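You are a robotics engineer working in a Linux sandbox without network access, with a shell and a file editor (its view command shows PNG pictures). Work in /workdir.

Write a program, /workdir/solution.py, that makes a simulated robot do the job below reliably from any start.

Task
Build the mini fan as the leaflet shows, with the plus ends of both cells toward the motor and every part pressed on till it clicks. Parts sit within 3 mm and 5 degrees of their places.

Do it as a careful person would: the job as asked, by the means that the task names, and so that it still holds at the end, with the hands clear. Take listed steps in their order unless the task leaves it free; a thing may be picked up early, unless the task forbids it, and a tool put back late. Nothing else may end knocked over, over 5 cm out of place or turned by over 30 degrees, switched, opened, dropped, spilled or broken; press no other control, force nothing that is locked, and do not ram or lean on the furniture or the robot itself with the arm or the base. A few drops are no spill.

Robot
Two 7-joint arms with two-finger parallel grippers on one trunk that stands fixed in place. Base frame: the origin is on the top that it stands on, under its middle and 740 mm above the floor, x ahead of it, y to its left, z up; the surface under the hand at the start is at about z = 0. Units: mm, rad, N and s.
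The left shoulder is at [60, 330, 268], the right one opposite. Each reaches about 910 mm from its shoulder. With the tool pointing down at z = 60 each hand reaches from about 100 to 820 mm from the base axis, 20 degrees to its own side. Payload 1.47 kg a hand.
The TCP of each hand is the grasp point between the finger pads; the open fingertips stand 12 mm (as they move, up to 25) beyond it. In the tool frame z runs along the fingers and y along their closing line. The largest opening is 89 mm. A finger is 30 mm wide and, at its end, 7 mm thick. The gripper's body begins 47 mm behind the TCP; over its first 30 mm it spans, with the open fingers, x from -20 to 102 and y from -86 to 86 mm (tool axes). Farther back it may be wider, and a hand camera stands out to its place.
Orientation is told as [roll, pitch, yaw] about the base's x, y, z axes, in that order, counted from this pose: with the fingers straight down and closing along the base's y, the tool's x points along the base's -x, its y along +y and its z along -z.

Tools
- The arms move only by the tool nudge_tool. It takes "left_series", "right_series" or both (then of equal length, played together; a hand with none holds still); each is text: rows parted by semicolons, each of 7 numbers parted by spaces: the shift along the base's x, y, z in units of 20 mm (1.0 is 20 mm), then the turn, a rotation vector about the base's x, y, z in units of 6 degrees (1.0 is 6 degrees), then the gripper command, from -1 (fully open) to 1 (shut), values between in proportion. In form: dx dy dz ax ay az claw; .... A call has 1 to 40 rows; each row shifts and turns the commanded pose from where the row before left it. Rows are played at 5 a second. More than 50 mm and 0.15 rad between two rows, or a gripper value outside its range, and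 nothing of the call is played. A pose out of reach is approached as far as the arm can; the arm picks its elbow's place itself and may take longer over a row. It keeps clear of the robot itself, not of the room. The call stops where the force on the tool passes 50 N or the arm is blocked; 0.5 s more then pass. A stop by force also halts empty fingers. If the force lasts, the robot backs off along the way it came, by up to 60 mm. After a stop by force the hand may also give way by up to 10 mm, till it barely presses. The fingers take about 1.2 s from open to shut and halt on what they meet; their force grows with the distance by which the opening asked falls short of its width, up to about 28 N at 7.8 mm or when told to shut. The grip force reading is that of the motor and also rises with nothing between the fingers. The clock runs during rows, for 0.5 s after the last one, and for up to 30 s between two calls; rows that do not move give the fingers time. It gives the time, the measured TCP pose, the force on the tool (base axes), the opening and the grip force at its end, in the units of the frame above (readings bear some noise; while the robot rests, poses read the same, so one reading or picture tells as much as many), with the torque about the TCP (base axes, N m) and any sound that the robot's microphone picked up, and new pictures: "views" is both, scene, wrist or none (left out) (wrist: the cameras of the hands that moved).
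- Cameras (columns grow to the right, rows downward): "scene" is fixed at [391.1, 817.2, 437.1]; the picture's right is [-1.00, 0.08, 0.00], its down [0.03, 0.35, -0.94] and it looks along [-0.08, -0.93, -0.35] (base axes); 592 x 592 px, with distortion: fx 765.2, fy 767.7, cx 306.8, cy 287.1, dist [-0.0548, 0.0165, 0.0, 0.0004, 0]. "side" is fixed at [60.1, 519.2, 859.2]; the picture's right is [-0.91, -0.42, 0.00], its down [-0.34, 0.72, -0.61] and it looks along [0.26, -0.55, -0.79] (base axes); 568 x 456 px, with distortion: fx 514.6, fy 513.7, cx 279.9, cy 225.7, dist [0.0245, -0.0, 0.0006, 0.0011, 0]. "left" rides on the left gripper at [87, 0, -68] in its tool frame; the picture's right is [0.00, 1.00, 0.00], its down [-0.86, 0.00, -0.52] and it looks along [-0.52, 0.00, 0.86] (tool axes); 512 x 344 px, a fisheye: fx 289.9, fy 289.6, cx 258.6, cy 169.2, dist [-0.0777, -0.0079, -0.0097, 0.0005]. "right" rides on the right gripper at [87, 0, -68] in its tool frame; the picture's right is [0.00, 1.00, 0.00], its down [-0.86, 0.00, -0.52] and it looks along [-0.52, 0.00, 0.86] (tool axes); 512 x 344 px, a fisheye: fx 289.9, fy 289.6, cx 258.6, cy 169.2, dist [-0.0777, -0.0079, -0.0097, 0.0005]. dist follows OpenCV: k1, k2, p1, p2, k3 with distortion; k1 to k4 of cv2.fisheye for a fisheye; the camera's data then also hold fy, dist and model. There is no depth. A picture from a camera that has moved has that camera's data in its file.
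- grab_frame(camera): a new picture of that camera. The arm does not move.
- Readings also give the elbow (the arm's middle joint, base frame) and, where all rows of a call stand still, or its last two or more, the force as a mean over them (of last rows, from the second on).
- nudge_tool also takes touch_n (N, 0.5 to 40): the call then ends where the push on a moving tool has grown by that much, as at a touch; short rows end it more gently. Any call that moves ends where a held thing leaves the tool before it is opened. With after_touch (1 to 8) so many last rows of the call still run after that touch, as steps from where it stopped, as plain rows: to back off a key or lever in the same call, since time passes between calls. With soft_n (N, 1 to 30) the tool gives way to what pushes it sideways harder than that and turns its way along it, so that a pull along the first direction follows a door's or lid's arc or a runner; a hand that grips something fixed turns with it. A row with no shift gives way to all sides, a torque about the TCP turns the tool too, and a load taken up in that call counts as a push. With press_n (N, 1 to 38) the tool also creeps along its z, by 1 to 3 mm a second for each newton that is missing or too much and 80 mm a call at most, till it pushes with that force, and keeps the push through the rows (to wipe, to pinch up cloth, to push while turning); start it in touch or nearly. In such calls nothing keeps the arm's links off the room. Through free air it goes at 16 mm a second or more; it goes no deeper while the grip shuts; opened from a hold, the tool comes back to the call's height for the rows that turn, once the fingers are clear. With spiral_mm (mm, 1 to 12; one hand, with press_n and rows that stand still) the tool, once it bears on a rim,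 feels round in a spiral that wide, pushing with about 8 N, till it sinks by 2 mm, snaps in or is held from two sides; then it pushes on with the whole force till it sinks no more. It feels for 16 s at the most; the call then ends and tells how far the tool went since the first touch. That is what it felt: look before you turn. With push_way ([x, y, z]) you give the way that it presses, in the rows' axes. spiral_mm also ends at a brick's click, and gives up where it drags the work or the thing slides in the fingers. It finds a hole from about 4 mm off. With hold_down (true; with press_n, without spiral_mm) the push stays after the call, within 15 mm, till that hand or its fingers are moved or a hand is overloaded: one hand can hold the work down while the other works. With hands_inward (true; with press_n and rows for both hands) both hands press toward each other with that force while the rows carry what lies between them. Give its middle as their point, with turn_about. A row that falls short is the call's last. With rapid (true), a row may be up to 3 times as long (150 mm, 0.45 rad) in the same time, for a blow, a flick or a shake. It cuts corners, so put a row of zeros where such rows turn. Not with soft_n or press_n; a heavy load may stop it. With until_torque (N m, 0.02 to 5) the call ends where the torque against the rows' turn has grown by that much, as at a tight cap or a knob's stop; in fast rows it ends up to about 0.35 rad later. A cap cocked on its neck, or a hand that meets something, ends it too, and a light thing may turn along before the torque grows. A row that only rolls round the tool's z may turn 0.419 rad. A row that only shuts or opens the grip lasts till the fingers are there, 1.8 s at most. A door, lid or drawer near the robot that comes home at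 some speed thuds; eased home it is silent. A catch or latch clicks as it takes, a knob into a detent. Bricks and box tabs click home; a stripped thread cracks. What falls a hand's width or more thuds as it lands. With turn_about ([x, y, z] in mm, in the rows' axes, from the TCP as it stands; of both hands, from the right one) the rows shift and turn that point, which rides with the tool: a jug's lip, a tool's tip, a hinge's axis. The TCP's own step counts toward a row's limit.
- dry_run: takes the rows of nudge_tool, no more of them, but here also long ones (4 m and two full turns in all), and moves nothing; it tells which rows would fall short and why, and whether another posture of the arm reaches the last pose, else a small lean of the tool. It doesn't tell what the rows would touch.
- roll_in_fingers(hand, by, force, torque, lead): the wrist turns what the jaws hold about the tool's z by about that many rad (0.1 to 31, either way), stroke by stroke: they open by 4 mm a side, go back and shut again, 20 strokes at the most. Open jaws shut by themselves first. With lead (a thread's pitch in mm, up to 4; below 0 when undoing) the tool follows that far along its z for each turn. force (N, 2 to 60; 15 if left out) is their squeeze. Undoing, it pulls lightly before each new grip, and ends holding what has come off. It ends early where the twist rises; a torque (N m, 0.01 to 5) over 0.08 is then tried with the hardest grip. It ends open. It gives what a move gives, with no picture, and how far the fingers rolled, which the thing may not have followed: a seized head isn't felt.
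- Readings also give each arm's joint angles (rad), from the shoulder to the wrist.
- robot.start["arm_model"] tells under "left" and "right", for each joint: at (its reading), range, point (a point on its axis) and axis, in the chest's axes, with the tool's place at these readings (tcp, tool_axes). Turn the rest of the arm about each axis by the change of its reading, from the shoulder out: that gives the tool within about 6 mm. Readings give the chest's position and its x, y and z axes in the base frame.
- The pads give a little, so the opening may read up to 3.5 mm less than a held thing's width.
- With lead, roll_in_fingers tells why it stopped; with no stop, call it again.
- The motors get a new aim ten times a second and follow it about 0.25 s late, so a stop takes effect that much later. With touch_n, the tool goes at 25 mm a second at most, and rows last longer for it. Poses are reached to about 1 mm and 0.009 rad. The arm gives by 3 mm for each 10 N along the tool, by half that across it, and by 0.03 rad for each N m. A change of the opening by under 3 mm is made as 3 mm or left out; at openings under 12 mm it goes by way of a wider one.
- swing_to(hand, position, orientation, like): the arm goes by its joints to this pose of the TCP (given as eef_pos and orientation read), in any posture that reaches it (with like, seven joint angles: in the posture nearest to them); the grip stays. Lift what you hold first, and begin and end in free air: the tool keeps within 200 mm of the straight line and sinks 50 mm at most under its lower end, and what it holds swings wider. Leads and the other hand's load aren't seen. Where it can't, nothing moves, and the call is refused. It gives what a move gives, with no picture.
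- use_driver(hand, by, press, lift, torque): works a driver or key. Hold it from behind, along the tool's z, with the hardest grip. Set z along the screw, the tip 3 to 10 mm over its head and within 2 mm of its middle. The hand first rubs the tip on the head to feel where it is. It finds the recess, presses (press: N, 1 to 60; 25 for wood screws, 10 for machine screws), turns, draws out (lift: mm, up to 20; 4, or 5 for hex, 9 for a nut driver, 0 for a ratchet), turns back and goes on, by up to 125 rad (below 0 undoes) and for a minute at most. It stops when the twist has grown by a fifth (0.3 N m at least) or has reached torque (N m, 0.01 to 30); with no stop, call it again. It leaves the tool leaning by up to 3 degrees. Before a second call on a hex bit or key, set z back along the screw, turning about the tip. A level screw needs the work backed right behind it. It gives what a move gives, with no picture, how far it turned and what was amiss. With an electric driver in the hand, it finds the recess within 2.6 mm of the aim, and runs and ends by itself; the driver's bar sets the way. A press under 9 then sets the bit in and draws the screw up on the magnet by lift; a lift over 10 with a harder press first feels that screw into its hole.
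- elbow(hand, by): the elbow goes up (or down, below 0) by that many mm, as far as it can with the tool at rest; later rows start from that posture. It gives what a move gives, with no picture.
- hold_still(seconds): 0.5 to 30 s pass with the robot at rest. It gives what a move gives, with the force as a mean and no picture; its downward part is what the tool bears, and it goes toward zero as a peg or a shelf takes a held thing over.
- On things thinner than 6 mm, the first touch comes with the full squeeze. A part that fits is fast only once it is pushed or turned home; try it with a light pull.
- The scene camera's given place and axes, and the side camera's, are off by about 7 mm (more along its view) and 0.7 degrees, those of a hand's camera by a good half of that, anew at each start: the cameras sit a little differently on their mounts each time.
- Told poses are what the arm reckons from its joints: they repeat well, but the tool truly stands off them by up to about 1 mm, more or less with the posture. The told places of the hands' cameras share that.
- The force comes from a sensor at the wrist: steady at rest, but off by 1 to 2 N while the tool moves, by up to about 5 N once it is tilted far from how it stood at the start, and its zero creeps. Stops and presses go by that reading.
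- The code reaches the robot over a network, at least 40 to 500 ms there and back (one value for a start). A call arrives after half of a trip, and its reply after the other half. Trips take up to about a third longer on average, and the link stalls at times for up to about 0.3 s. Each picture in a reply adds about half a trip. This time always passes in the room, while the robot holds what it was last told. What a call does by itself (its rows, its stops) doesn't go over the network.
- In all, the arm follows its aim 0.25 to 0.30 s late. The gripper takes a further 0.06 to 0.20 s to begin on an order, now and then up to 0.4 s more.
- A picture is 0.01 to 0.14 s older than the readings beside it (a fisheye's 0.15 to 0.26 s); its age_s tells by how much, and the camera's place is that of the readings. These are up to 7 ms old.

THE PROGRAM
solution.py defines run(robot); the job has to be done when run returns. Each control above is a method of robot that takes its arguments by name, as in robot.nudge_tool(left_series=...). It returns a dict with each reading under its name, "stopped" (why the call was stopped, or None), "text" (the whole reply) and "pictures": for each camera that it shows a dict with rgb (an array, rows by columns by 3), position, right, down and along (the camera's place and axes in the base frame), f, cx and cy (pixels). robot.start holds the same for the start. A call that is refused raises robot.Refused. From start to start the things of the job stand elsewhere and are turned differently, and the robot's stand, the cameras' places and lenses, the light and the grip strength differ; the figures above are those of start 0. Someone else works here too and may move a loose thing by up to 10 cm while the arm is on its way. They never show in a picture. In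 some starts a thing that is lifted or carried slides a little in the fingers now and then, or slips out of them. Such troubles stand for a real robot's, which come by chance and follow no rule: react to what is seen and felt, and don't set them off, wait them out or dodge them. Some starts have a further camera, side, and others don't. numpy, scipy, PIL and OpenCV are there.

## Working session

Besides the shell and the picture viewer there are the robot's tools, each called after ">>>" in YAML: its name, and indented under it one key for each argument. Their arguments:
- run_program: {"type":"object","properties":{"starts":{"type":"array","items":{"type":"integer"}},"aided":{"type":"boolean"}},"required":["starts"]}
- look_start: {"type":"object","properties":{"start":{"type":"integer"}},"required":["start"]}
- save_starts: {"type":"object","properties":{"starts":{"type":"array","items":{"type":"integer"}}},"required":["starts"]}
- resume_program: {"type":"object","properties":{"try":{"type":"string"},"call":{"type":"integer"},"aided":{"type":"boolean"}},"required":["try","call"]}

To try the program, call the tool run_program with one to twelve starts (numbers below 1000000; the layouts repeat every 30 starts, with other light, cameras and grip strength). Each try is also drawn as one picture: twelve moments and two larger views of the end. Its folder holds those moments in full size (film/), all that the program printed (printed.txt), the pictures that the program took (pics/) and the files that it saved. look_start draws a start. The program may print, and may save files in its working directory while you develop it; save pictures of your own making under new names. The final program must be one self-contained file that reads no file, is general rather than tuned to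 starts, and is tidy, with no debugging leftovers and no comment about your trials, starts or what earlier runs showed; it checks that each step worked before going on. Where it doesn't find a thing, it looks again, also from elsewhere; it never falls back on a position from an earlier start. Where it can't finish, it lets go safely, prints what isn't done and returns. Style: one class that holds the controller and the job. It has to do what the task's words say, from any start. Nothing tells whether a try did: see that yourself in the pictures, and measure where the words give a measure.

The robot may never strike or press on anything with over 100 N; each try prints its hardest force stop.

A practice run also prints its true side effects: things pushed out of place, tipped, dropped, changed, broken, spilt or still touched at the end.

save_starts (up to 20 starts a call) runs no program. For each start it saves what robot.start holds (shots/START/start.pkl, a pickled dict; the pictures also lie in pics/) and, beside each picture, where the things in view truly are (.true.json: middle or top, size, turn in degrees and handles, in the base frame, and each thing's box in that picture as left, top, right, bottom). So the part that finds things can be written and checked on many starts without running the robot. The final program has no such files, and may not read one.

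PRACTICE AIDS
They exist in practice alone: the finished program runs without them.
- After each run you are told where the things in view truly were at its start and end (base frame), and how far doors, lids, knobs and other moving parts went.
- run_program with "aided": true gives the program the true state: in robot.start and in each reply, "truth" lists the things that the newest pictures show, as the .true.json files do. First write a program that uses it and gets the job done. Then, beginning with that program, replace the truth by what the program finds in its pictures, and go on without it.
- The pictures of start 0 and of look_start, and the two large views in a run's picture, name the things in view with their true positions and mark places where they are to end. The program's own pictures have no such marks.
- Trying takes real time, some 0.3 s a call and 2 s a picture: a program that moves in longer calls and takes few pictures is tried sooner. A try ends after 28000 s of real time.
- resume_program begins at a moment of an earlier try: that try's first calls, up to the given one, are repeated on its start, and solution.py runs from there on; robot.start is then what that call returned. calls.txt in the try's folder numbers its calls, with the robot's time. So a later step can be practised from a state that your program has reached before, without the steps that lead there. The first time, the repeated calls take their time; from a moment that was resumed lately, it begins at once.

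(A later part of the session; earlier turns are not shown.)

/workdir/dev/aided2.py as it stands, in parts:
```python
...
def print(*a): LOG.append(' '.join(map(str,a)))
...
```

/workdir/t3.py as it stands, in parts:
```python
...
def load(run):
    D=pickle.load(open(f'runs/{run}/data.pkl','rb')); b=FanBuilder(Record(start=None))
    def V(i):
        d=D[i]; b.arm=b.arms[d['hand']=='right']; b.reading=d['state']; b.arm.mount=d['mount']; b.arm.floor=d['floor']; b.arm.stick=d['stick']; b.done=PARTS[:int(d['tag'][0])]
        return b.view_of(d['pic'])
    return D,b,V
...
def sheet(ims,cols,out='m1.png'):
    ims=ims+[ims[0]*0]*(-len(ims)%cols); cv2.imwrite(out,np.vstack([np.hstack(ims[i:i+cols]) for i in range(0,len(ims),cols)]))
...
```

```bash
cd /workdir; sed -n 450,900p dev/main.py
```

```text
            if arm.stick is None:
                continue
            beside = placed(arm.stick, [-40 * arm.side, 70, 0])
            self.feel_board(self.free_spot([self.wide_view], beside, 35))
            arm.stick[2, 3] = arm.floor
            signs = []
            for turn, ahead, height in ((90, 40, 95), (180, 55, 90), (180, 15, 47), (90, 20, 47),
                                        (0, 15, 47), (0, 55, 90)):
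                pose = arm.stick @ spin(math.pi / 2 + arm.side * math.radians(turn)) @ frame([ahead, 0, height])
                self.move(pose, step=45)
                signs += self.signs(self.look(), 18 if len(signs) < 7 else 8)
                if signs:
                    stick, arm.mount = arm.stick, np.zeros(6)
                    misses = self.adjust(signs, 20, 4)
            if signs and np.sum(misses < 1) >= 15:
                self.adjust([sign for sign, miss in zip(signs, misses) if miss < 1.5], 20, 4)
                return
            arm.mount = np.zeros(6)
        raise RuntimeError("the stick was not found")

    def inspect(self, part):
        """Looks at the stick near a part's seat, and follows it where it has shifted in its cradle."""
        self.rise(100)
        self.grip(FULL_OPENING)
        self.move(self.stand(placed(self.arm.stick, [0.55 * part.seat[0], 0, 0]), 105, self.arm.side * math.pi / 2))
        view, before = self.look(), self.arm.stick
        signs = self.signs(view, 3)
        if len(signs) > 1 and self.adjust(signs, 0.6, 0).max() > 1.5:
            self.arm.stick = before
        return view

    # ------------------------------------------------------------------ finding parts

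    def outline(self, view, shapes, pose):
        """For each shape: its colour, points on its visible edge, their pixels and their outward directions."""
        local = np.linalg.inv(self.camera(view)) @ pose

        def straight(points):
            seen = placed(local, points)
            return (seen[:, :2] / np.maximum(seen[:, 2:], 1) * view.f).astype(np.float32)

        whole = cv2.convexHull(straight(np.vstack([points for _, _, points in shapes])))
        for kind, colour, points in shapes:
            if kind in ("face", "hole") and local[:3, 2] @ local[:3, 3] > 0:
                continue
            hull = cv2.convexHull(straight(points), returnPoints=False)[:, 0]
            loop = points if kind == "seam" else points[np.r_[hull, hull[0]]]
            run = np.r_[0, np.cumsum(np.linalg.norm(np.diff(straight(loop), axis=0), axis=1))]
            at = np.linspace(0, run[-1], int(np.clip(run[-1] / 3, 24, 120)), endpoint=False)
            edge, onward = (np.stack([np.interp(s, run, values) for values in loop.T], 1) for s in (at, at + 0.1))
            pixels = self.project(view, placed(pose, edge))
            along = self.project(view, placed(pose, onward)) - pixels
            outward = along[:, ::-1] * [1, -1] / np.maximum(np.linalg.norm(along, axis=1), 1e-9)[:, None]
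            keep = ((pixels > 5) & (pixels < np.array(view.rgb.shape[1::-1]) - 6)).all(1)
            if kind == "solid":
                keep &= [cv2.pointPolygonTest(whole, point, True) < 0.7 for point in straight(edge).tolist()]
            if keep.any():
                yield (kind, colour), edge[keep], pixels[keep], outward[keep] * (-1 if kind == "hole" else 1)

    def edges(self, view, colour, pixels, outward, reach):
        """How many pixels outward of each point its colour ends, and whether it does so clearly."""
        steps = np.arange(-reach - 3, reach + 3.1, 0.5)
        lines = pixels[:, None] + outward[:, None] * steps[:, None]
        inside, n = self.sample(view.masks[colour], lines), len(steps) - 12
        drop = sum(inside[:, 6 - k:6 - k + n] - inside[:, 6 + k:6 + k + n] for k in (1, 2, 3, 4)) / 4
        best, each = np.argmax(drop - 0.25 * np.abs(steps[6:-6]) / reach, axis=1), np.arange(len(pixels))
        across = self.sample(view.rgb, lines)[each[:, None], best[:, None] + np.arange(1, 12)]
        own = across[:, :4].mean(1) + 1
        change = own - across[:, -2:].mean(1)
        change -= 0.93 * own * ((change * own).sum(1) / (own * own).sum(1))[:, None]  # shading is no edge
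        slope = np.maximum(np.einsum("nkc,nc->nk", -np.diff(across, axis=1), change), 0) ** 2 + 1e-6
        return steps[best + 6] + slope @ np.arange(-2.25, 2.3, 0.5) / slope.sum(1), drop[each, best] > 0.5

    def fit(self, part, views, start, spread, reaches=(7, 5, 3, 3)):
        """The pose near a start at which a part's outline lies on the edges, and the share of it that does."""
        spread, change = np.array(spread, float), np.zeros(6)
        if part.free is not None:
            spread[3 + part.free] = 0.001
        prior, probes = np.diag(spread ** -2), np.array([0.1] * 3 + [0.002] * 3)

        def moved(by):
            return start @ frame(by[:3], by[3:])

        for reach in reaches:
            found, nearby = [], [moved(change + probe) for probe in np.diag(probes)]
            for view in views:
                for (kind, colour), edge, pixels, outward in self.outline(view, part.shapes, moved(change)):
                    shifts = self.project(view, np.stack([placed(pose, edge) for pose in nearby])) - pixels
                    found.append(((shifts * outward).sum(2).T / probes, np.full(len(edge), kind + colour),
                                  *self.edges(view, colour, pixels, outward, reach)))
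            if not found:
                return start, 0
            slopes, shape, offset, clear = map(np.concatenate, zip(*found))
            miss = offset
            for _ in range(6):
                weighted = slopes.T * (clear * 4 / (reach ** 2 + 25 * miss ** 2))
                step = np.linalg.solve(weighted @ slopes + prior, weighted @ offset - prior @ change)
                miss = offset - slopes @ step
            change += step
        good = clear & (np.abs(miss) < 1.4)
        names = {kind + colour for kind, colour, _ in part.shapes}
        return moved(change), sum(good[shape == name].mean() for name in set(shape)) / len(names)

    def seat(self, part):
        return self.arm.stick @ frame(part.seat)

    def surface(self, xy):
        """The height of the board, or of the table beside it."""
        return self.arm.floor - (0 if self.on_map(self.board, xy) else BOARD_THICKNESS)

    def sight(self, part, view):
        """Patches in a view that may be the part, the likeliest first."""
        height, length, breadth = part.blob
        colour = part.shapes[0][1]
        mask = self.plan(view, view.masks[colour], height) > 0.5
        mask[np.flatnonzero(self.board.any(1)).max() + 5:] = False  # the leaflet's pictures stand behind the board
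        if colour == "grey":
            mask &= cv2.dilate(self.plan(view, view.masks["blue"], height), np.ones((25, 25))) < 0.5
        taken = [self.seat(other)[:2, 3] for other in self.done if other.shapes is part.shapes]
        for bay in taken:
            mask &= np.abs((MAP - bay) @ self.arm.stick[:2, :2] / [29, 11]).max(2) > 1
        blobs = list(self.blobs(cv2.morphologyEx(mask.astype(np.uint8), cv2.MORPH_OPEN, np.ones((2, 2)))))
        for blob in blobs:
            blob.misfit = abs(math.log(blob.length / length)) + abs(math.log(blob.breadth / breadth))
        blobs = [blob for blob in blobs if blob.misfit < 0.95]
        return sorted(blobs, key=lambda blob: blob.misfit + self.over_stick(blob.xy)
                      + 2 * (self.surface(blob.xy) < self.arm.floor))

    def over_stick(self, xy):
        x, y = (xy - self.arm.stick[:2, 3]) @ self.arm.stick[:2, :2]
        return abs(x - STICK.middle) < STICK.length / 2 and abs(y) < STICK.breadth / 2 + 5

    def locate(self, part, views, blob):
        """A part's pose from the patch that shows it, or None where its outline does not fit."""
        floor, ahead = self.surface(blob.xy), heading(self.arm.stick)
        base = frame([*blob.xy, floor + part.rests[-1]])
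        if part.free == 2:
            starts = [spin(ahead)] + [spin(ahead + k * math.pi / 2) @ frame(turn=[0.45, 0, 0]) for k in range(4)]
        elif part.free == 0:
            starts = [spin(yaw) @ frame([5.5, 0, 0]) for yaw in (blob.yaw, blob.yaw + math.pi)]
        elif blob.length > 2 * blob.breadth:
            starts = [spin(blob.yaw)]
        else:
            starts = [spin(ahead + k * math.pi / 6) for k in range(6)]
        pose, share = max((self.fit(part, views, base @ start, LOOSE, (20, 14, 10, 7, 5, 3, 3)) for start in starts),
                          key=lambda result: result[1])
        if share < (0.35 if self.over_stick(blob.xy) else 0.5):
            return None
        if part.free == 2:
            pose = frame(pose[:3, 3], shortest_turn(UP, pose[:3, 2])) @ spin(ahead)
        elif part.free == 0:
            pose = frame(pose[:3, 3], heading(pose) * UP) @ frame(turn=[0, -math.asin(pose[2, 0]), 0])
        elif math.cos(heading(pose) - ahead) < 0:
            pose = pose @ spin(math.pi)
        for rest in part.rests:
            if tilt(pose) < 0.25 and abs(pose[2, 3] - floor - rest) < 4.5:
                level = self.fit(part, views, frame([*pose[:2, 3], floor + rest], heading(pose) * UP), LEVEL)
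                if level[1] > share - 0.15:
                    return level[0]
        return pose

    def survey(self, part, xy):
        """Looks closely at a place from two sides; the part's pose, or None."""
        yaw = self.arm.side * math.pi / 2
        ahead = 55 * spin(yaw)[:2, 0]
        self.swing(self.stand(xy + ahead, 120, yaw))
        above = self.look()
        blobs = [blob for blob in self.sight(part, above) if np.linalg.norm(blob.xy - xy) < 30]
        if not blobs:
            return None
        self.move(self.stand(blobs[0].xy, 75, yaw))
        self.near_views = [above, self.look()]
        return self.locate(part, self.near_views, blobs[0])

    def find(self, part, again):
        """Finds a part with the hand that is nearer to it; looks over the board anew where it must."""
        for number in (None, 0, 0, 1, 2, 3)[again:]:
            if number is not None:
                self.overview(number)
            for blob in self.sight(part, self.wide_view)[:1 if number is None else 3]:
                arm = min(self.arms, key=lambda arm: np.linalg.norm(blob.xy - arm.shoulder) - 80 * (arm is self.arm))
                if arm is not self.arm:
                    self.use(arm)
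                    self.swing(self.stand(arm.stick[:2, 3], 135, arm.side * math.pi / 2))
                    self.inspect(part)
                pose = self.survey(part, blob.xy)
                if pose is not None:
                    return pose
        raise RuntimeError(f"the {part.name} was not found")

    # ------------------------------------------------------------------ taking and fitting parts

    def finger_points(self, opening):
        """The corners and sides of both fingertips, in the hand's frame."""
        return np.array([[x, side * (opening / 2 + y), -self.fingertip(opening)]
                         for x in (-15, -7, 0, 7, 15) for y in (0, 8) for side in (1, -1)])

    def grasps(self, part, pose):
        """Hand poses that take a part, with their openings, the best first."""
        room, nominal = self.clearance(self.near_views), self.arm.side * math.pi / 2
        out = np.r_[pose[:2, 3] - self.arm.shoulder, 0]
        outward = np.cross(UP, out) / np.linalg.norm(out)
        least = max(185 - np.linalg.norm(out), 0) / 230  # near its own column the arm needs a lean
        ahead = self.fingertip(part.width) - 3
        options = []
        for turn, gap, extra in product(range(0, 360, 15 if part.slack is HELD_BY_RIM else 180), (20, 9), (0, 0.08, 0.17)):
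            opening = min(part.width + gap, FULL_OPENING)
            pinch = pose @ frame((part.hold - ahead) * UP, math.radians(turn) * UP)
            axis = np.eye(3)[0 if part.free == 0 else 1]  # a lean about this keeps the pads on the part
            gain = pinch[:3, :3] @ axis @ outward
            hand = pinch @ frame(turn=axis * math.copysign(least + extra, gain)) @ frame(ahead * UP)
            low = placed(hand, self.finger_points(part.width + 4))[:, 2].min() - self.surface(pose[:2, 3])
            hand = frame(max(1 - low, 0) * UP) @ hand
            tips = placed(hand, self.finger_points(opening))
            cost = 10 * np.mean(self.on_map(room, tips) < 1) * (part.free != 0) + 0.5 * (gap < 20)
            cost += 30 * extra + 20 * (least + extra) * (1 - abs(gain)) + 20 * abs(pinch[2, 1]) + 2 * max(1 - low, 0)
            cost += 0.5 * abs(wrap(heading(hand) - nominal)) + 20 * max(abs(self.wrist(hand)) - 2.7, 0)
            if part.free != 2:
                cost += 2 * abs(math.sin(math.radians(turn)))
            options.append((cost, hand, opening))
        return [option[1:] for option in sorted(options, key=lambda option: option[0])]

    def holding(self):
        """Whether the part is still between the fingers."""
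        if self.held and self.read("opening") < self.held.part.width - 5:
            self.held = None
        return self.held is not None

    def let_go(self):
        self.held = None
        self.grip(min(self.read("opening") + 14, FULL_OPENING))
        self.move(self.pose @ frame(25 * UP), step=12)

    def pick(self, part, pose):
        """Takes hold of a part and notes how it lies in the hand; False if that failed."""
        for hand, opening in self.grasps(part, pose)[:40]:
            above = hand @ frame(45 * UP)
            if self.in_reach(above, hand):
                break
        else:
            raise RuntimeError(f"the {part.name} is out of reach")
        self.arm.claw = 1 - 2 * opening / FULL_OPENING
        self.move(above)
        if not self.land(hand, touch_n=6):
            return False
        spread = LEVEL if tilt(pose) < 0.01 else HELD_BY_RIM
        seen, share = self.fit(part, [self.look()], pose, spread)
        if share < 0.35 or np.linalg.norm(seen[:3, 3] - pose[:3, 3]) > 3:
            return False
        self.grip(0)
        view = self.look()
        if abs(self.read("opening") - part.width) > 3:
            self.let_go()
            return False
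        if part.slack is HELD_BY_FLATS:
            across = view.hand[:3, 1] * np.sign(view.hand[:3, 1] @ seen[:3, 1])
            seen[:3, :3] = Rotation.from_rotvec(shortest_turn(seen[:3, 1], across)).as_matrix() @ seen[:3, :3]
            spread = np.minimum(spread, (3, 3, 3, 0.004, 0.15, 0.004))
        pose, inward = self.fit(part, [view], seen, spread)[0], np.linalg.inv(view.hand)
        self.held = Record(part=part, pose=inward @ pose, look=inward @ self.fit(part, [view], pose, part.slack)[0])
        return True

    def check_hold(self):
        """Looks at the held part and follows it where it has slid in the fingers."""
        held, view = self.held, self.look()
        before = view.hand @ held.look
        now, share = self.fit(held.part, [view], before, held.part.slack, (24, 16, 10, 7, 5, 3, 3))
        points = held.part.shapes[0][2]
        shift = self.project(view, placed(now, points)) - self.project(view, placed(before, points))
        if share > 0.4 and np.linalg.norm(shift, axis=1).max() > 2.2:
            look = np.linalg.inv(view.hand) @ now
            held.pose, held.look = look @ np.linalg.inv(held.look) @ held.pose, look

    def hand_for(self, place):
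        """The hand's pose at which the held part is at a place; a round part turns as suits the hand."""
        part, pose = self.held.part, self.held.pose
        if part.free is not None:
            flip = pose[0, 0] < 0 if part.free == 0 else place[1, 0] * self.arm.side < 0
            plain = spin(math.pi * flip)
            turn = shortest_turn(plain[:3, part.free], pose[:3, part.free])
            pose = frame(pose[:3, 3], turn) @ plain
        return place @ np.linalg.inv(pose)

    def carry(self, hand):
        """Lifts the held part over all that is on its way and takes it above a hand pose."""
        start, end, socket = self.pose[:2, 3], hand[:2, 3], self.seat(PARTS[0])[:2, 3]
        passes_head = np.linalg.norm(np.linspace(start, end, 50) - socket, axis=1).min() < 100
        clear = 9 + (min(STICK.head, 34 + 3 * len(self.done)) if passes_head and self.done else STICK.height)
        body = placed(self.held.pose, np.vstack([points for _, _, points in self.held.part.shapes]))
        body = np.vstack([body, self.finger_points(self.held.part.width)])
        height = clear - min((body @ pose[2, :3]).min() for pose in (self.pose, hand))
        above = hand.copy()
        above[2, 3] = max(self.arm.floor + height, self.pose[2, 3])
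        return self.rise(height, step=15) and self.holding() and self.move(above, step=25) and self.holding()

    def push(self, part, home, most):
        """Feels its way straight down to a pose, giving way sideways, until the part clicks or will not go.

        Ends with the push taken off, and tells how far above the pose it ended.
        """
        idle, aim = self.read("contact_force"), self.pose[:3, 3]
        outward = (aim[:2] - self.arm.shoulder) / np.linalg.norm(aim[:2] - self.arm.shoulder)
        touched, load, height = False, 0, math.inf
        for _ in range(45):
            force, off = self.read("contact_force") - idle, self.pose[:3, 3] - home[:3, 3]
            height = off[2]
            limit = most if height < part.guided else part.gentle
            if self.clicked() and height < 2 or force[2] > limit or height < -2.5:
                break
            if self.held and not self.holding():
                break
            touching = np.linalg.norm(force) > 1.2
            touched |= touching
            sideways = 0.12 * force[:2] if touching else -0.5 * off[:2] * (not touched)
            bearing = force[2] if force[2] > 1 else 0
            sideways, load = sideways - 0.23 * (bearing - load) * outward, bearing  # the arm bends outward under load
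            step = np.r_[sideways, -2 if not touched else -1 if force[2] < 5 else -1.5]
            aim = aim + step
            if not self.shift(step):
                aim = self.pose[:3, 3]
        self.shift(self.pose[:3, 3] - aim)
        return height

    def set_down(self):
        """Stands the held part on a bare spot of the board and lets go."""
        part = self.held.part
        spot = self.free_spot(self.near_views, self.pose[:3, 3], part.blob[1] / 2 + 25)
        hand = self.hand_for(frame([*spot, self.arm.floor + part.rests[0]], heading(self.arm.stick) * UP))
        if self.carry(hand) and self.move(frame(6 * UP) @ hand, step=5, touch_n=5):
            self.move(frame(-3 * UP) @ hand, step=1, touch_n=3)
        self.let_go()

    def awkward(self, hand):
        """Whether the fingers would be in the way at the seat with the hand so."""
        return tilt(hand) > 0.2 or abs((np.linalg.inv(self.arm.stick) @ hand)[1, 0]) > 0.55

    def insert(self, part):
        """Takes the held part to its seat and pushes it in; True if it was left there."""
        if not self.awkward(self.hand_for(self.seat(part))):
            for along, across in ((0, 0), (0, 0), (1.3, 0), (-1.3, 0), (0, 1.3), (0, -1.3), (2.6, 0), (-2.6, 0)):
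                place = self.seat(part) @ frame([along, across, 0])
                if not self.carry(self.hand_for(place)):
                    break
                self.check_hold()
                home = self.hand_for(place)
                if not self.holding() or self.awkward(home):
                    break
                self.land(frame((part.entry + 2.5) * UP) @ home, touch_n=6)
                height = self.push(part, home, 22)
                if not self.holding():
                    break
                if self.clicked() or height < part.guided:
                    self.let_go()
                    return True
        if self.holding():
            self.set_down()
        return False

    def press(self, part):
        """Presses a part that sits in its seat home with the fingertips."""
        home = self.seat(part) @ frame((part.top + self.fingertip(part.thumb)) * UP)
        home = frame(home[:3, 3], self.arm.side * math.pi / 2 * UP)
        self.grip(part.thumb)
        self.move(frame(35 * UP) @ home)
        self.land(frame((part.guided + 4) * UP) @ home, touch_n=6)
        self.push(part, home, 28)
        self.move(frame(25 * UP) @ self.pose, step=12)

    def sits(self, part, pose):
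        """Whether a part is in its seat: home if it has clicked, else ready to be pressed."""
        off = np.linalg.inv(self.seat(part)) @ pose
        above, slant, twist = (3, 0.09, 0.08) if self.clicked() else (part.guided + 1, 0.14, 0.05)
        axis = 0 if part.free == 0 else 2
        return (np.hypot(*off[:2, 3]) < 2.5 and -3 < off[2, 3] < above and off[axis, axis] > math.cos(slant)
                and (part.free is not None or abs(off[1, 0]) < twist))

    def build_in(self, part):
        """Fits one part, starting over whenever it is lost or will not go in."""
        self.sounds = []
        at_seat, presses = False, 0
        for step in range(16):
            if at_seat:
                pose, share = self.fit(part, [self.inspect(part)], self.seat(part), SEATED)
                at_seat = share > 0.3 and self.sits(part, pose) and (self.clicked() or presses < 2)
            if not at_seat:
                pose = self.find(part, again=step > 0)
                at_seat = self.sits(part, pose)
            if at_seat and self.clicked():
                self.done.append(part)
                return
            if at_seat and presses < 3:
                self.press(part)
                presses += 1
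            else:
                at_seat, presses = self.pick(part, pose) and self.insert(part), 0
                self.held = None
                self.rise(90)
        raise RuntimeError(f"the {part.name} did not click home")

    # ------------------------------------------------------------------ the job

    def run(self):
        try:
            for self.arm in self.arms:
                self.park()
            for arm in self.arms:
                self.use(arm)
                self.calibrate()
            for part in PARTS:
                self.build_in(part)
            print("The fan is built: all seven parts clicked home.")
        except (RuntimeError, self.robot.Refused) as trouble:
            print(f"Stopped: {trouble}. Not fitted:", ", ".join(part.name for part in PARTS[len(self.done):]))
        try:
            if self.holding():
                self.set_down()
            self.park()
        except (RuntimeError, self.robot.Refused) as trouble:
            print(f"The hand could not be parked: {trouble}.")


def run(robot):
    FanBuilder(robot).run()
```

View /workdir/start0/pics/000_scene.png

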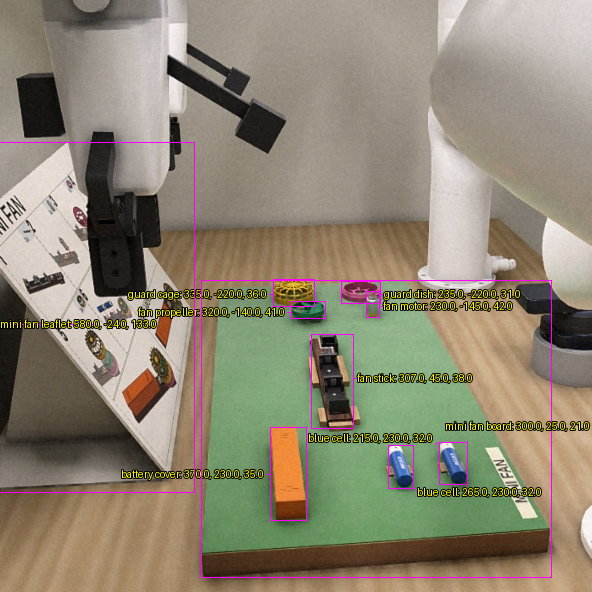

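```bash
cd /workdir; cat t3.py; cat dev/x_lie.py; cat dev/sm.py; cat dev/lg.sh; cat dev/dm.py; ls runs | tail -30; ls runs/020_start7
```

```text
import sys,pickle,glob,re,time; sys.path.insert(0,'dev')
from main import *
np.set_printoptions(suppress=True,linewidth=200)
def load(run):
    D=pickle.load(open(f'runs/{run}/data.pkl','rb')); b=FanBuilder(Record(start=None))
    def V(i):
        d=D[i]; b.arm=b.arms[d['hand']=='right']; b.reading=d['state']; b.arm.mount=d['mount']; b.arm.floor=d['floor']; b.arm.stick=d['stick']; b.done=PARTS[:int(d['tag'][0])]
        return b.view_of(d['pic'])
    return D,b,V
def rect(b,v,pose,z,half=36,sc=5,img=None):
    g=(np.stack(np.indices((2*half*sc,)*2),-1)+.5)/sc-half
    return b.sample(v.rgb if img is None else img,b.project(v,placed(pose,np.dstack([g,np.full(g.shape[:2],z)]))))
def truth(d,name):
    t=[t for t in d['truth'] if name in t['name']]
    return t[0] if t else None
def overlay(b,v,part,pose,sc=3,half=(80,70),reach=3,pose2=None):
    O=list(b.outline(v,part.shapes,pose)); pts=np.vstack([o[2] for o in O]) if O else np.array([[256,172.]])
    c=np.clip((pts.min(0)+pts.max(0))/2,half,np.array([512,344])-half).astype(int); o0=c-half
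    im=cv2.resize(v.rgb[o0[1]:o0[1]+2*half[1],o0[0]:o0[0]+2*half[0],::-1].astype(np.uint8),None,fx=sc,fy=sc,interpolation=cv2.INTER_CUBIC)
    for (kind,col),e,uv,n in O:
        off,ok=b.edges(v,col,uv,n,reach)
        for p,q,k in zip(uv,uv+n*off[:,None],ok):
            P=tuple(np.rint((p-o0+.5)*sc).astype(int).tolist());Q=tuple(np.rint((q-o0+.5)*sc).astype(int).tolist())
            if k: cv2.line(im,P,Q,(0,0,255),1)
            cv2.circle(im,P,1,(0,255,0) if k else (255,0,255),-1)
    return np.ascontiguousarray(im[::-1,::-1])
def sheet(ims,cols,out='m1.png'):
    ims=ims+[ims[0]*0]*(-len(ims)%cols); cv2.imwrite(out,np.vstack([np.hstack(ims[i:i+cols]) for i in range(0,len(ims),cols)]))
def P(x,y,z,r,p,w): 
    return frame([x,y,z],Rotation.from_euler('xyz',[r,p,w],degrees=True).as_rotvec())
def F(x): return 'None' if x is None else 'P(%.1f,%.1f,%.1f|%.1f,%.1f,%.1f)' % (*x[:3, 3], *Rotation.from_matrix(x[:3, :3]).as_euler('xyz', degrees=True))

def TEST(b):
    for b.arm in b.arms: b.park()
    b.use(b.arms[1]); b.calibrate()
    p = PARTS[0]
    pose = b.find(p, False); b.pick(p, pose); b.rise(110)
    # reach of tilted poses
    for spot in ((230, -100), (250, 0), (330, -150), (400, -100), (420, 0), (440, -200)):
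        out = []
        for yaw in range(0, 360, 45):
            up = frame([*spot, 100], math.radians(yaw) * UP)
            row = ''
            for pitch in (60, 70, -25):
                h = frame([*spot, 50], math.radians(yaw) * UP) @ frame(turn=[0, math.radians(pitch), 0])
                row += '+' if b.in_reach(up, frame(50 * UP) @ h, h) else '-'
            out.append(row)
        L('reach', spot, out)
    spot = placed(b.arm.stick, [90, -80, 0])
    seed = int(b.robot.start['right_eef_pos'][0]) % 4
    h = frame([*spot[:2], b.arm.floor + 100], math.radians(-90 + (30, -50, 80, 0)[seed]) * UP) @ frame(turn=[0, math.radians(50), 0])
    b.move(h); b.move(frame(-55 * UP) @ h, step=10, touch_n=5)
    xy = placed(b.pose, [0, 0, -42])[:2]
    b.let_go(); b.rise(110)
    b.overview()
    t = [t for t in _PICS[-1]['truth'] if 'motor' in t['name']][0]; L(t); xy = np.array(t['centre'][:2])
    for yaw in (-90, 0, 180, 90):
        yaw = math.radians(yaw)
        b.swing(b.stand(xy + 55 * spin(yaw)[:2, 0], 120, yaw)); b.look()
        b.move(b.stand(xy, 75, yaw)); b.look()
import sys,glob,re,pickle,numpy as np
for pat in sys.argv[1:]:
  for d in sorted(glob.glob(f'/workdir/runs/{pat}_start*'),key=lambda s:int(s.split('start')[1])):
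    try: L=open(d+'/log.txt').read().split('\n')
    except OSError: continue
    out=[]; cur=''
    for l in L:
        w=l.split()
        if len(w)<2: continue
        if 'left the tool' in l: cur+='L'
        elif 'heard: snap' in l: cur+='*'
        elif 'heard' in l: cur+='<'+l.split('heard: ')[1][:14]+'>'
        elif 'REFUSED' in l: cur+='R'
        elif 'stopped' in l and 'as much as was asked' in l: cur+='t' if out or cur else ''
        elif 'stopped' in l: cur+='S'
        elif 'out of reach' in l: cur+='o'
        elif w[1]=='locate': cur+='n' if l.rstrip().endswith('None') else ''
        elif w[1]=='pick': cur+='P' if '=> True' in l else 'p'
        elif w[1]=='push': cur+='[%s]'%re.search(r'=> (\S+)',l).group(1)[:-1]
        elif w[1]=='press': cur+='T'
        elif w[1]=='set_down': cur+='D'
        elif w[1]=='build_in': out.append(w[2][:3]+':'+cur); cur=''
        elif w[1]=='END': out.append(cur+' '+l)
        elif 'Traceback' in l: cur+='CRASH'
    print(d.split('/')[-1],' '.join(out))
#!/bin/sh
# lg.sh run [from-pattern]  : condensed log
grep -vE "swing|sight |adjust|_calibrate|_overview| sits .*False|feel_board|fit .*\[view,view\]" runs/$1/log.txt | sed -e 's/\[3,3,0.05,0.00,0.00,0.10\]/LEVEL/; s/\[3,2,3,0.04,0.15,0.06\]/HELD/; s/\[24,16,10,7,5,3\]//; s/\[1,1,2,0.05,0.05,0.05\]/SEAT/; s/\.0,/,/g; s/\.0\]/]/g; s/, /,/g; s/\[view\] //' | cut -c1-${W:-300}
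import sys,pickle,cv2,numpy as np,glob,re
# dm.py out cols scale run:tagregex ...
out,cols,sc=sys.argv[1],int(sys.argv[2]),float(sys.argv[3])
ims=[]
for a in sys.argv[4:]:
    run,pat=a.split(':',1); crop=None
    if '@' in pat: pat,c=pat.split('@'); crop=list(map(int,c.split(',')))
    for f in sorted(glob.glob(f'/workdir/runs/{run}/data.pkl')):
      for d in pickle.load(open(f,'rb')):
        if re.fullmatch(pat,d['tag']):
            im=d['pic']['rgb'][::-1,::-1,::-1]
            if crop: im=im[crop[1]:crop[3],crop[0]:crop[2]]
            im=cv2.resize(np.ascontiguousarray(im),None,fx=sc,fy=sc,interpolation=cv2.INTER_CUBIC if sc>1 else cv2.INTER_AREA)
            cv2.putText(im,f.split('/')[-2].split('start')[1]+' '+d['tag'],(5,16),0,0.5,(0,255,255),1); ims.append(im)
h=max(i.shape[0] for i in ims);w=max(i.shape[1] for i in ims)
W=np.zeros((h*((len(ims)+cols-1)//cols),w*cols,3),np.uint8)
for i,im in enumerate(ims): W[h*(i//cols):h*(i//cols)+im.shape[0],w*(i%cols):w*(i%cols)+im.shape[1]]=im
cv2.imwrite(out,W)
014_start25
014_start4
014_start5
014_start6
014_start7
015_start8
016_start0
016_start8
017_start0
017_start8
018_start0
018_start8
019_start0
019_start8
020_start1
020_start10
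020_start15
020_start2
020_start25
020_start3
020_start4
020_start5
020_start6
020_start7
020_start8
020_start9
021_start0
021_start3
021_start4
021_start9
calls.txt
data.pkl
film
film.png
log.txt
pics
printed.txt
solution.py
```

```bash
cd /workdir; python dev/sm.py 020 014 013; cat runs/020_start7/printed.txt | head; dev/lg.sh 020_start7 | tail -40
```

```text
020_start1 mot:P*[-0.1] dis:P*[-0.1] pro:P*[0.0] cag:P*[0.0] fir:P*[-0.4] sec:P*[-1.6] cov:PLP*[0.3]  501.9 END done 7
020_start2 mot:P*[-0.0] dis:P*[0.1] pro:P*[-0.0] cag:P*[-0.1] fir:P*[-0.4] sec:P*[0.0] cov:P*[0.1]  462.3 END done 7
020_start3 mot:P*[-0.1] dis:P*[-1.3] pro:P*[-0.7] cag:PLP*[-0.5] fir:P*[-0.6] sec:P*[0.3] cov:P*[0.3]  517.5 END done 7
020_start4 mot:P*[-0.1] dis:P*[-0.2] pro:P*[0.2] cag:P*[-0.2] fir:PLP[4.5]*[-0.8]T sec:PLP*[-0.8] cov:P*[-0.0]  566.2 END done 7
020_start5 mot:P*[-0.0] dis:P*[0.0] pro:P*[0.1] cag:nP*[0.2] fir:P*[-0.7] sec:P[4.1]*[-0.4]T cov:P*[0.0]  479.2 END done 7
020_start6 mot:P*[-0.1] dis:P*[-0.3] pro:P*[0.0] cag:P*[0.1] fir:P*[-0.4] sec:P*[0.7] cov:P*[-0.5]  557.1 END done 7
020_start7 mot:P*[1.3] dis:P*[-0.1] pro:P*[-0.0] cag:P*[-0.0] fir:P[3.9]*[-0.4]T PL 567.9 END done 5
020_start8 mot:P*[-0.4] dis:P*[-0.4] pro:PLP*[-0.1] cag:P*[0.4] fir:PLP[5.0]*[-0.5]T sec:P[3.9]*[-0.3]T cov:P[16.1][16.1]*[0.2]  636.0 END done 7
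020_start9 mot:P*[-0.5] dis:P*[-0.7] pro:P*[0.1] cag:P*[0.1] fir:P*[0.9] sec:P[3.3]*[-0.0]T cov:P*[0.1]  574.6 END done 7
020_start10 mot:P*[-0.1] dis:P*[-0.2] pro:P*[0.0] cag:P*[0.1] fir:P*[0.3] sec:P*[0.5] cov:P*[0.1]  512.0 END done 7
020_start15 mot:P*[0.1] dis:P*[-0.9] pro:P*[-0.0] cag:P*[-0.5] fir:P*[-0.3] sec:P[4.3]*[0.5]T cov:P[15.5]*[0.3]  637.0 END done 7
020_start25 mot:P*[-0.4] dis:P*[-0.7] pro:P*[-0.1] cag:P*[-0.0] fir:P*[-0.2] sec:P*[-0.5] cov:P*[-0.1]  570.3 END done 7
014_start1 
014_start2 
014_start4 
014_start5 
014_start6 
014_start7 
014_start15 
014_start25 
Stopped: the second cell was not found. Not fitted: second cell, cover
387.5    pic 40 4_survey [([265,230,32],-90,3,25.0),([315,230,32],-90,3,25.0)]
391.2    pic 41 4_survey [([265,230,32],-90,3,25.0),([315,230,32],-90,3,25.0)]
391.2 locate first cell [view,view] blob[267,236]40x15 => P(266.3,228,34.3|-0,0,-89.9) 
399.6    pic 42 4_pick [([265,230,32],-90,3,25.0),([315,230,32],-90,3,25.0)]
399.6 fit first cell P(266.3,228,34.3|-0,0,-89.9) LEVEL => [P(265.9,227.3,34.3|-0,-0,-89.9),0.96] 
403.3    pic 43 4_pick [([266,230,33],-89,6,25.0),([315,230,32],-90,3,25.0)]
403.3 fit first cell P(265.9,227.3,34.3|0,-0,-89.7) [3,3,0.05,0,0,0] => [P(266.9,227.9,34.3|-0,-0,-89.7),0.96] 
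403.3 fit first cell P(266.9,227.9,34.3|-0,-0,-89.7) [3,0.50,3,0.00,0.15,0.00] => [P(266.9,228,33.9|-0,-1.1,-89.6),0.96] 
403.3 pick first cell P(266.3,228,34.3|-0,0,-89.9) => True P(-0.3,-1.1,-21.4|-0,-0.3,-180.0) P(265.8,228.1,55.7|0,-0.2,90.3) w14.0
410.5    pic 44 4_check_hold [([360,52,86],-90,6,78.0),([315,230,32],-90,3,25.0)]
410.5 fit first cell P(361.9,50,88.7|-0,-1.2,-90.1) [3,0.50,3,0.00,0.15,0.00]  => [P(361.7,50,89.2|-0,-0.8,-90.1),0.93] 
410.5 check_hold  => None P(-0.3,-1.1,-21.4|-0,-0.3,-180.0) P(360.8,50.2,110.5|0,-0.1,89.8) w14.0
435.9 push first cell P(361,51.1,68.0|0,-0.3,89.9) 22 => 3.98 14.3:0 12.5:0 10.5:1(0.4,-0.0|0,-2|0.04,-0.04) 9.3:1(0.2,-0.2|0,-2|0.05,0.01) 8.3:0 7.1:0 6.3:1(0.2,-0.5|0,-2|0.06,0.04) 5.8:2(0.2,-0.6|-0,-1|0.03,0.02) 5.6:3(0,-0.9|-0,-0|0.05,0.04) 5.1:4(0,-0.8|-0,-1|0.02,0.07) 5.0:4(0,-0.8|1,-1|0.05,0.
439.2 insert first cell => True 
447.3    pic 45 4_inspect [([361,52,49],-90,7,41.0),([315,230,32],-90,3,25.0)]
447.3 fit first cell P(362.2,50.9,46.6|0,0,-90.0) [1,1,2,0.05,0.10,0.10] => [P(362.1,51.6,49.5|-0,-0.3,-89.7),0.79] 
447.3 sits first cell P(362.1,51.6,49.5|-0,-0.3,-89.7) => True 
463.5    !! nudge_tool heard: snap
465.6 push first cell P(362.2,50.9,77.9|0,0,90.0) 28 => -0.41 9.7:0 7.3:0 5.1:1 3.9:2(0.6,-0.3|-0,0|0.06,-0.03) 3.7:3(-0.1,-0.3|0,1|0.02,-0.02) 3.4:5(-0.3,-0.2|-1,-0|0.07,0.01) 3.0:6(-0.1,-0.2|-0,-0|0.07,0.04) 1.3:5(-0.5,-0.2|0,0|0.03,-0.02) 0.5:5(-0.1,-0.1|-0,-0|0.05,0.01) -0.4:5(-0.5,-0.2|0,0|0.06
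467.5 press first cell => None 
474.4    pic 46 4_inspect [([361,52,44],-90,13,36.0),([315,230,32],-90,3,25.0)]
474.4 fit first cell P(362.4,50.7,46.6|0,0,-90.1) [1,1,2,0.05,0.10,0.10] => [P(362,50.7,47.1|0,1.4,-89.8),0.76] 
474.4 sits first cell P(362,50.7,47.1|0,1.4,-89.8) => True 
474.4 build_in first cell => None 
480.1    pic 47 5_survey [([361,52,44],-90,13,36.0),([315,230,32],-90,3,25.0)]
491.3    pic 49 5_survey [([361,52,44],-90,13,36.0),([315,230,32],-90,3,25.0)]
495.1    pic 50 5_survey [([361,52,44],-90,13,36.0),([315,230,32],-90,3,25.0)]
495.1 locate second cell [view,view] blob[318,236]40x14 => P(316.2,228.2,34.3|-0,-0,-90.0) 
502.4    pic 51 5_pick [([361,52,44],-90,13,36.0),([315,230,32],-90,3,25.0)]
502.4 fit second cell P(316.2,228.2,34.3|-0,-0,-90.0) LEVEL => [P(315.9,227.5,34.3|-0,-0,-89.6),0.96] 
506.3    pic 52 5_pick [([361,52,44],-90,13,36.0),([316,230,33],-90,7,25.0)]
506.3 fit second cell P(315.9,227.5,34.3|0,-0,-89.9) [3,3,0.05,0,0,0] => [P(317.3,228.2,34.3|-0,-0,-89.9),0.96] 
506.3 fit second cell P(317.3,228.2,34.3|-0,-0,-89.9) [3,0.50,3,0.00,0.15,0.00] => [P(317.3,228.1,34.2|-0,-1,-89.8),0.96] 
506.3 pick second cell P(316.2,228.2,34.3|-0,-0,-90.0) => True P(-0.2,-1.1,-21.4|-0,-0,-179.9) P(316.2,228.4,55.7|0,0,90.1) w14.0
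508.7    !! nudge_tool stopped in row 8 (left hand): the held thing left the tool; the commanded pose is now the measured one
511.0 insert second cell => False 
525.4    pic 54 5_survey [([361,52,44],-90,13,36.0),([527,52,7],-88,56,-3.0)]
536.8    pic 56 5_survey [([361,52,44],-90,13,36.0),([527,52,7],-88,56,-3.0)]
553.7    pic 59 5_survey [([361,52,44],-90,13,36.0),([527,52,7],-88,56,-3.0)]
567.9 END done 5
```

```bash
cd /workdir; ls shots | tr '\n' ' '; echo; python - <<'E'
import json,glob
for s in range(30):
    T={}
    for f in glob.glob(f'shots/{s}/pics/*.true.json'):
        j=json.load(open(f)); 
        for t in (j if isinstance(j,list) else j.get('things',[])):
            n=t['name']
            if n=='blue cell': n+=str(t['centre'][:2])
            T[n]=t
    def c(n): 
        t=T.get(n); return None if not t else (t['centre'][:2],t['yaw'])
    print(s,'board',c('mini fan board'),'leaf',c('mini fan leaflet'),'stick',c('fan stick'),[k[9:] for k in T if 'cell' in k],'mot',c('fan motor'))
    if s==0: print(T['mini fan leaflet'],T['mini fan board'])
E
```

```text
0 1 10 11 12 13 14 15 16 17 18 19 2 20 21 22 23 24 25 26 27 28 29 3 30 31 32 33 34 35 36 37 38 39 4 5 6 7 8 9 
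0 board ([300.0, 25.0], -90.0) leaf ([580.0, -24.0], -90.0) stick ([307.0, 45.0], -90.0) ['[215.0, 230.0]', '[265.0, 230.0]'] mot ([230.0, -145.0], -90.0)
{'name': 'mini fan leaflet', 'centre': [580.0, -24.0, 133.0], 'size': [420.0, 193.0, 265.0], 'yaw': -90.0, 'tilt': 0, 'foot_top_z': [0.0, 265.0], 'box': [-25, 91, 187, 356]} {'name': 'mini fan board', 'centre': [300.0, 25.0, 21.0], 'size': [600.0, 290.0, 41.0], 'yaw': -90.0, 'tilt': 0, 'foot_top_z': [0.0, 41.0], 'box': [-23, -116, 257, 118]}
1 board ([350.0, 25.0], -90.0) leaf ([629.0, -9.0], -90.0) stick ([357.0, 45.0], -90.0) ['[265.0, 230.0]', '[315.0, 230.0]'] mot ([280.0, -145.0], -90.0)
2 board ([350.0, 25.0], -90.0) leaf ([623.0, 23.0], -87.0) stick ([357.0, 45.0], -90.0) ['[265.0, 230.0]', '[315.0, 230.0]'] mot ([280.0, -145.0], -90.0)
3 board ([350.0, 125.0], -90.0) leaf ([626.0, 144.0], -86.0) stick ([357.0, 145.0], -90.0) ['[265.0, 330.0]', '[315.0, 330.0]'] mot ([280.0, -45.0], -90.0)
4 board ([300.0, -25.0], -90.0) leaf ([568.0, -94.0], -87.0) stick ([308.0, -5.0], -90.0) ['[215.0, 180.0]', '[265.0, 180.0]'] mot ([230.0, -195.0], -90.0)
5 board ([350.0, -25.0], -90.0) leaf ([626.0, -18.0], -90.0) stick ([358.0, -5.0], -90.0) ['[265.0, 180.0]', '[315.0, 180.0]'] mot ([280.0, -195.0], -90.0)
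6 board ([350.0, 25.0], -90.0) leaf ([615.0, 11.0], -92.0) stick ([357.0, 45.0], -90.0) ['[265.0, 230.0]', '[315.0, 230.0]'] mot ([280.0, -145.0], -90.0)
7 board ([350.0, 25.0], -90.0) leaf ([630.0, 54.0], -88.0) stick ([357.0, 45.0], -90.0) ['[265.0, 230.0]', '[315.0, 230.0]'] mot ([280.0, -145.0], -90.0)
8 board ([300.0, 75.0], -90.0) leaf ([581.0, 119.0], -90.0) stick ([307.0, 95.0], -90.0) ['[215.0, 280.0]', '[265.0, 280.0]'] mot ([230.0, -95.0], -90.0)
9 board ([350.0, 25.0], -90.0) leaf ([628.0, 94.0], -91.0) stick ([357.0, 45.0], -90.0) ['[265.0, 230.0]', '[315.0, 230.0]'] mot ([280.0, -145.0], -90.0)
10 board ([350.0, -25.0], -90.0) leaf ([618.0, -61.0], -88.0) stick ([357.0, -5.0], -90.0) ['[265.0, 180.0]', '[315.0, 180.0]'] mot ([280.0, -195.0], -90.0)
11 board ([350.0, 25.0], -90.0) leaf ([613.0, 21.0], -91.0) stick ([357.0, 45.0], -90.0) ['[265.0, 230.0]', '[315.0, 230.0]'] mot ([280.0, -145.0], -90.0)
12 board ([350.0, 25.0], -90.0) leaf ([625.0, 76.0], -89.0) stick ([357.0, 45.0], -90.0) ['[265.0, 230.0]', '[315.0, 230.0]'] mot ([280.0, -145.0], -90.0)
13 board ([300.0, 25.0], -90.0) leaf ([572.0, 36.0], -89.0) stick ([307.0, 45.0], -90.0) ['[215.0, 230.0]', '[265.0, 230.0]'] mot ([230.0, -145.0], -90.0)
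14 board ([350.0, 25.0], -90.0) leaf ([619.0, 40.0], -91.0) stick ([357.0, 45.0], -90.0) ['[265.0, 230.0]', '[315.0, 230.0]'] mot ([280.0, -145.0], -90.0)
15 board ([300.0, 75.0], -90.0) leaf ([566.0, 85.0], -89.0) stick ([307.0, 95.0], -90.0) ['[215.0, 280.0]', '[265.0, 280.0]'] mot ([230.0, -95.0], -90.0)
16 board ([350.0, 25.0], -90.0) leaf ([620.0, 63.0], -91.0) stick ([357.0, 45.0], -90.0) ['[265.0, 230.0]', '[315.0, 230.0]'] mot ([280.0, -145.0], -90.0)
17 board ([350.0, 25.0], -90.0) leaf ([631.0, 63.0], -91.0) stick ([357.0, 45.0], -90.0) ['[265.0, 230.0]', '[315.0, 230.0]'] mot ([280.0, -145.0], -90.0)
18 board ([350.0, 25.0], -90.0) leaf ([617.0, 50.0], -91.0) stick ([357.0, 45.0], -90.0) ['[265.0, 230.0]', '[315.0, 230.0]'] mot ([280.0, -145.0], -90.0)
19 board ([350.0, 25.0], -90.0) leaf ([615.0, -14.0], -90.0) stick ([357.0, 45.0], -90.0) ['[265.0, 230.0]', '[315.0, 230.0]'] mot ([280.0, -145.0], -90.0)
20 board ([350.0, 25.0], -90.0) leaf ([619.0, 31.0], -89.0) stick ([357.0, 45.0], -90.0) ['[265.0, 230.0]', '[315.0, 230.0]'] mot ([280.0, -145.0], -90.0)
21 board ([350.0, 125.0], -90.0) leaf ([620.0, 167.0], -93.0) stick ([357.0, 145.0], -90.0) ['[265.0, 330.0]', '[315.0, 330.0]'] mot ([280.0, -45.0], -90.0)
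22 board ([350.0, 25.0], -90.0) leaf ([623.0, 43.0], -93.0) stick ([357.0, 45.0], -90.0) ['[265.0, 230.0]', '[315.0, 230.0]'] mot ([280.0, -145.0], -90.0)
23 board ([350.0, 25.0], -90.0) leaf ([627.0, 57.0], -92.0) stick ([357.0, 45.0], -90.0) ['[265.0, 230.0]', '[315.0, 230.0]'] mot ([280.0, -145.0], -90.0)
24 board ([350.0, 125.0], -90.0) leaf ([620.0, 146.0], -87.0) stick ([357.0, 145.0], -90.0) ['[265.0, 330.0]', '[315.0, 330.0]'] mot ([280.0, -45.0], -90.0)
25 board ([350.0, -75.0], -90.0) leaf ([617.0, -112.0], -88.0) stick ([358.0, -55.0], -90.0) ['[265.0, 130.0]', '[315.0, 130.0]'] mot ([280.0, -245.0], -90.0)
26 board ([300.0, 25.0], -90.0) leaf ([581.0, 40.0], -91.0) stick ([307.0, 45.0], -90.0) ['[215.0, 230.0]', '[265.0, 230.0]'] mot ([230.0, -145.0], -90.0)
27 board ([350.0, 25.0], -90.0) leaf ([631.0, 6.0], -89.0) stick ([357.0, 45.0], -90.0) ['[265.0, 230.0]', '[315.0, 230.0]'] mot ([280.0, -145.0], -90.0)
28 board ([350.0, 75.0], -90.0) leaf ([624.0, 93.0], -89.0) stick ([357.0, 95.0], -90.0) ['[265.0, 280.0]', '[315.0, 280.0]'] mot ([280.0, -95.0], -90.0)
29 board ([350.0, 25.0], -90.0) leaf ([626.0, 49.0], -88.0) stick ([357.0, 45.0], -90.0) ['[265.0, 230.0]', '[315.0, 230.0]'] mot ([280.0, -145.0], -90.0)
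```

```bash
cd /workdir; python - <<'E'
from t3 import *
D,b,V=load('020_start7')
for i in range(52,len(D)): print(i,D[i]['tag'],D[i]['hand'],D[i]['state'][D[i]['hand']+'_eef_pos'])
ims=[np.ascontiguousarray(D[i]['pic']['rgb'][::-1,::-1,::-1]) for i in (53,55,57,58)]
sheet([cv2.resize(i,None,fx=1.5,fy=1.5) for i in ims],2)
E
```

```text
52 5_pick left [316.2, 228.4, 55.7]
53 5_overview left [269.9, 59.7, 300.2]
54 5_survey left [377.1, 114.8, 147.3]
55 5_overview left [270.1, 59.7, 299.7]
56 5_survey left [377.1, 114.3, 147.5]
57 5_overview left [269.7, 219.8, 300.1]
58 5_overview left [300.4, -80.3, 300.0]
59 5_survey left [371.7, 123.2, 147.9]
60 5_overview left [329.9, 59.6, 299.6]
```

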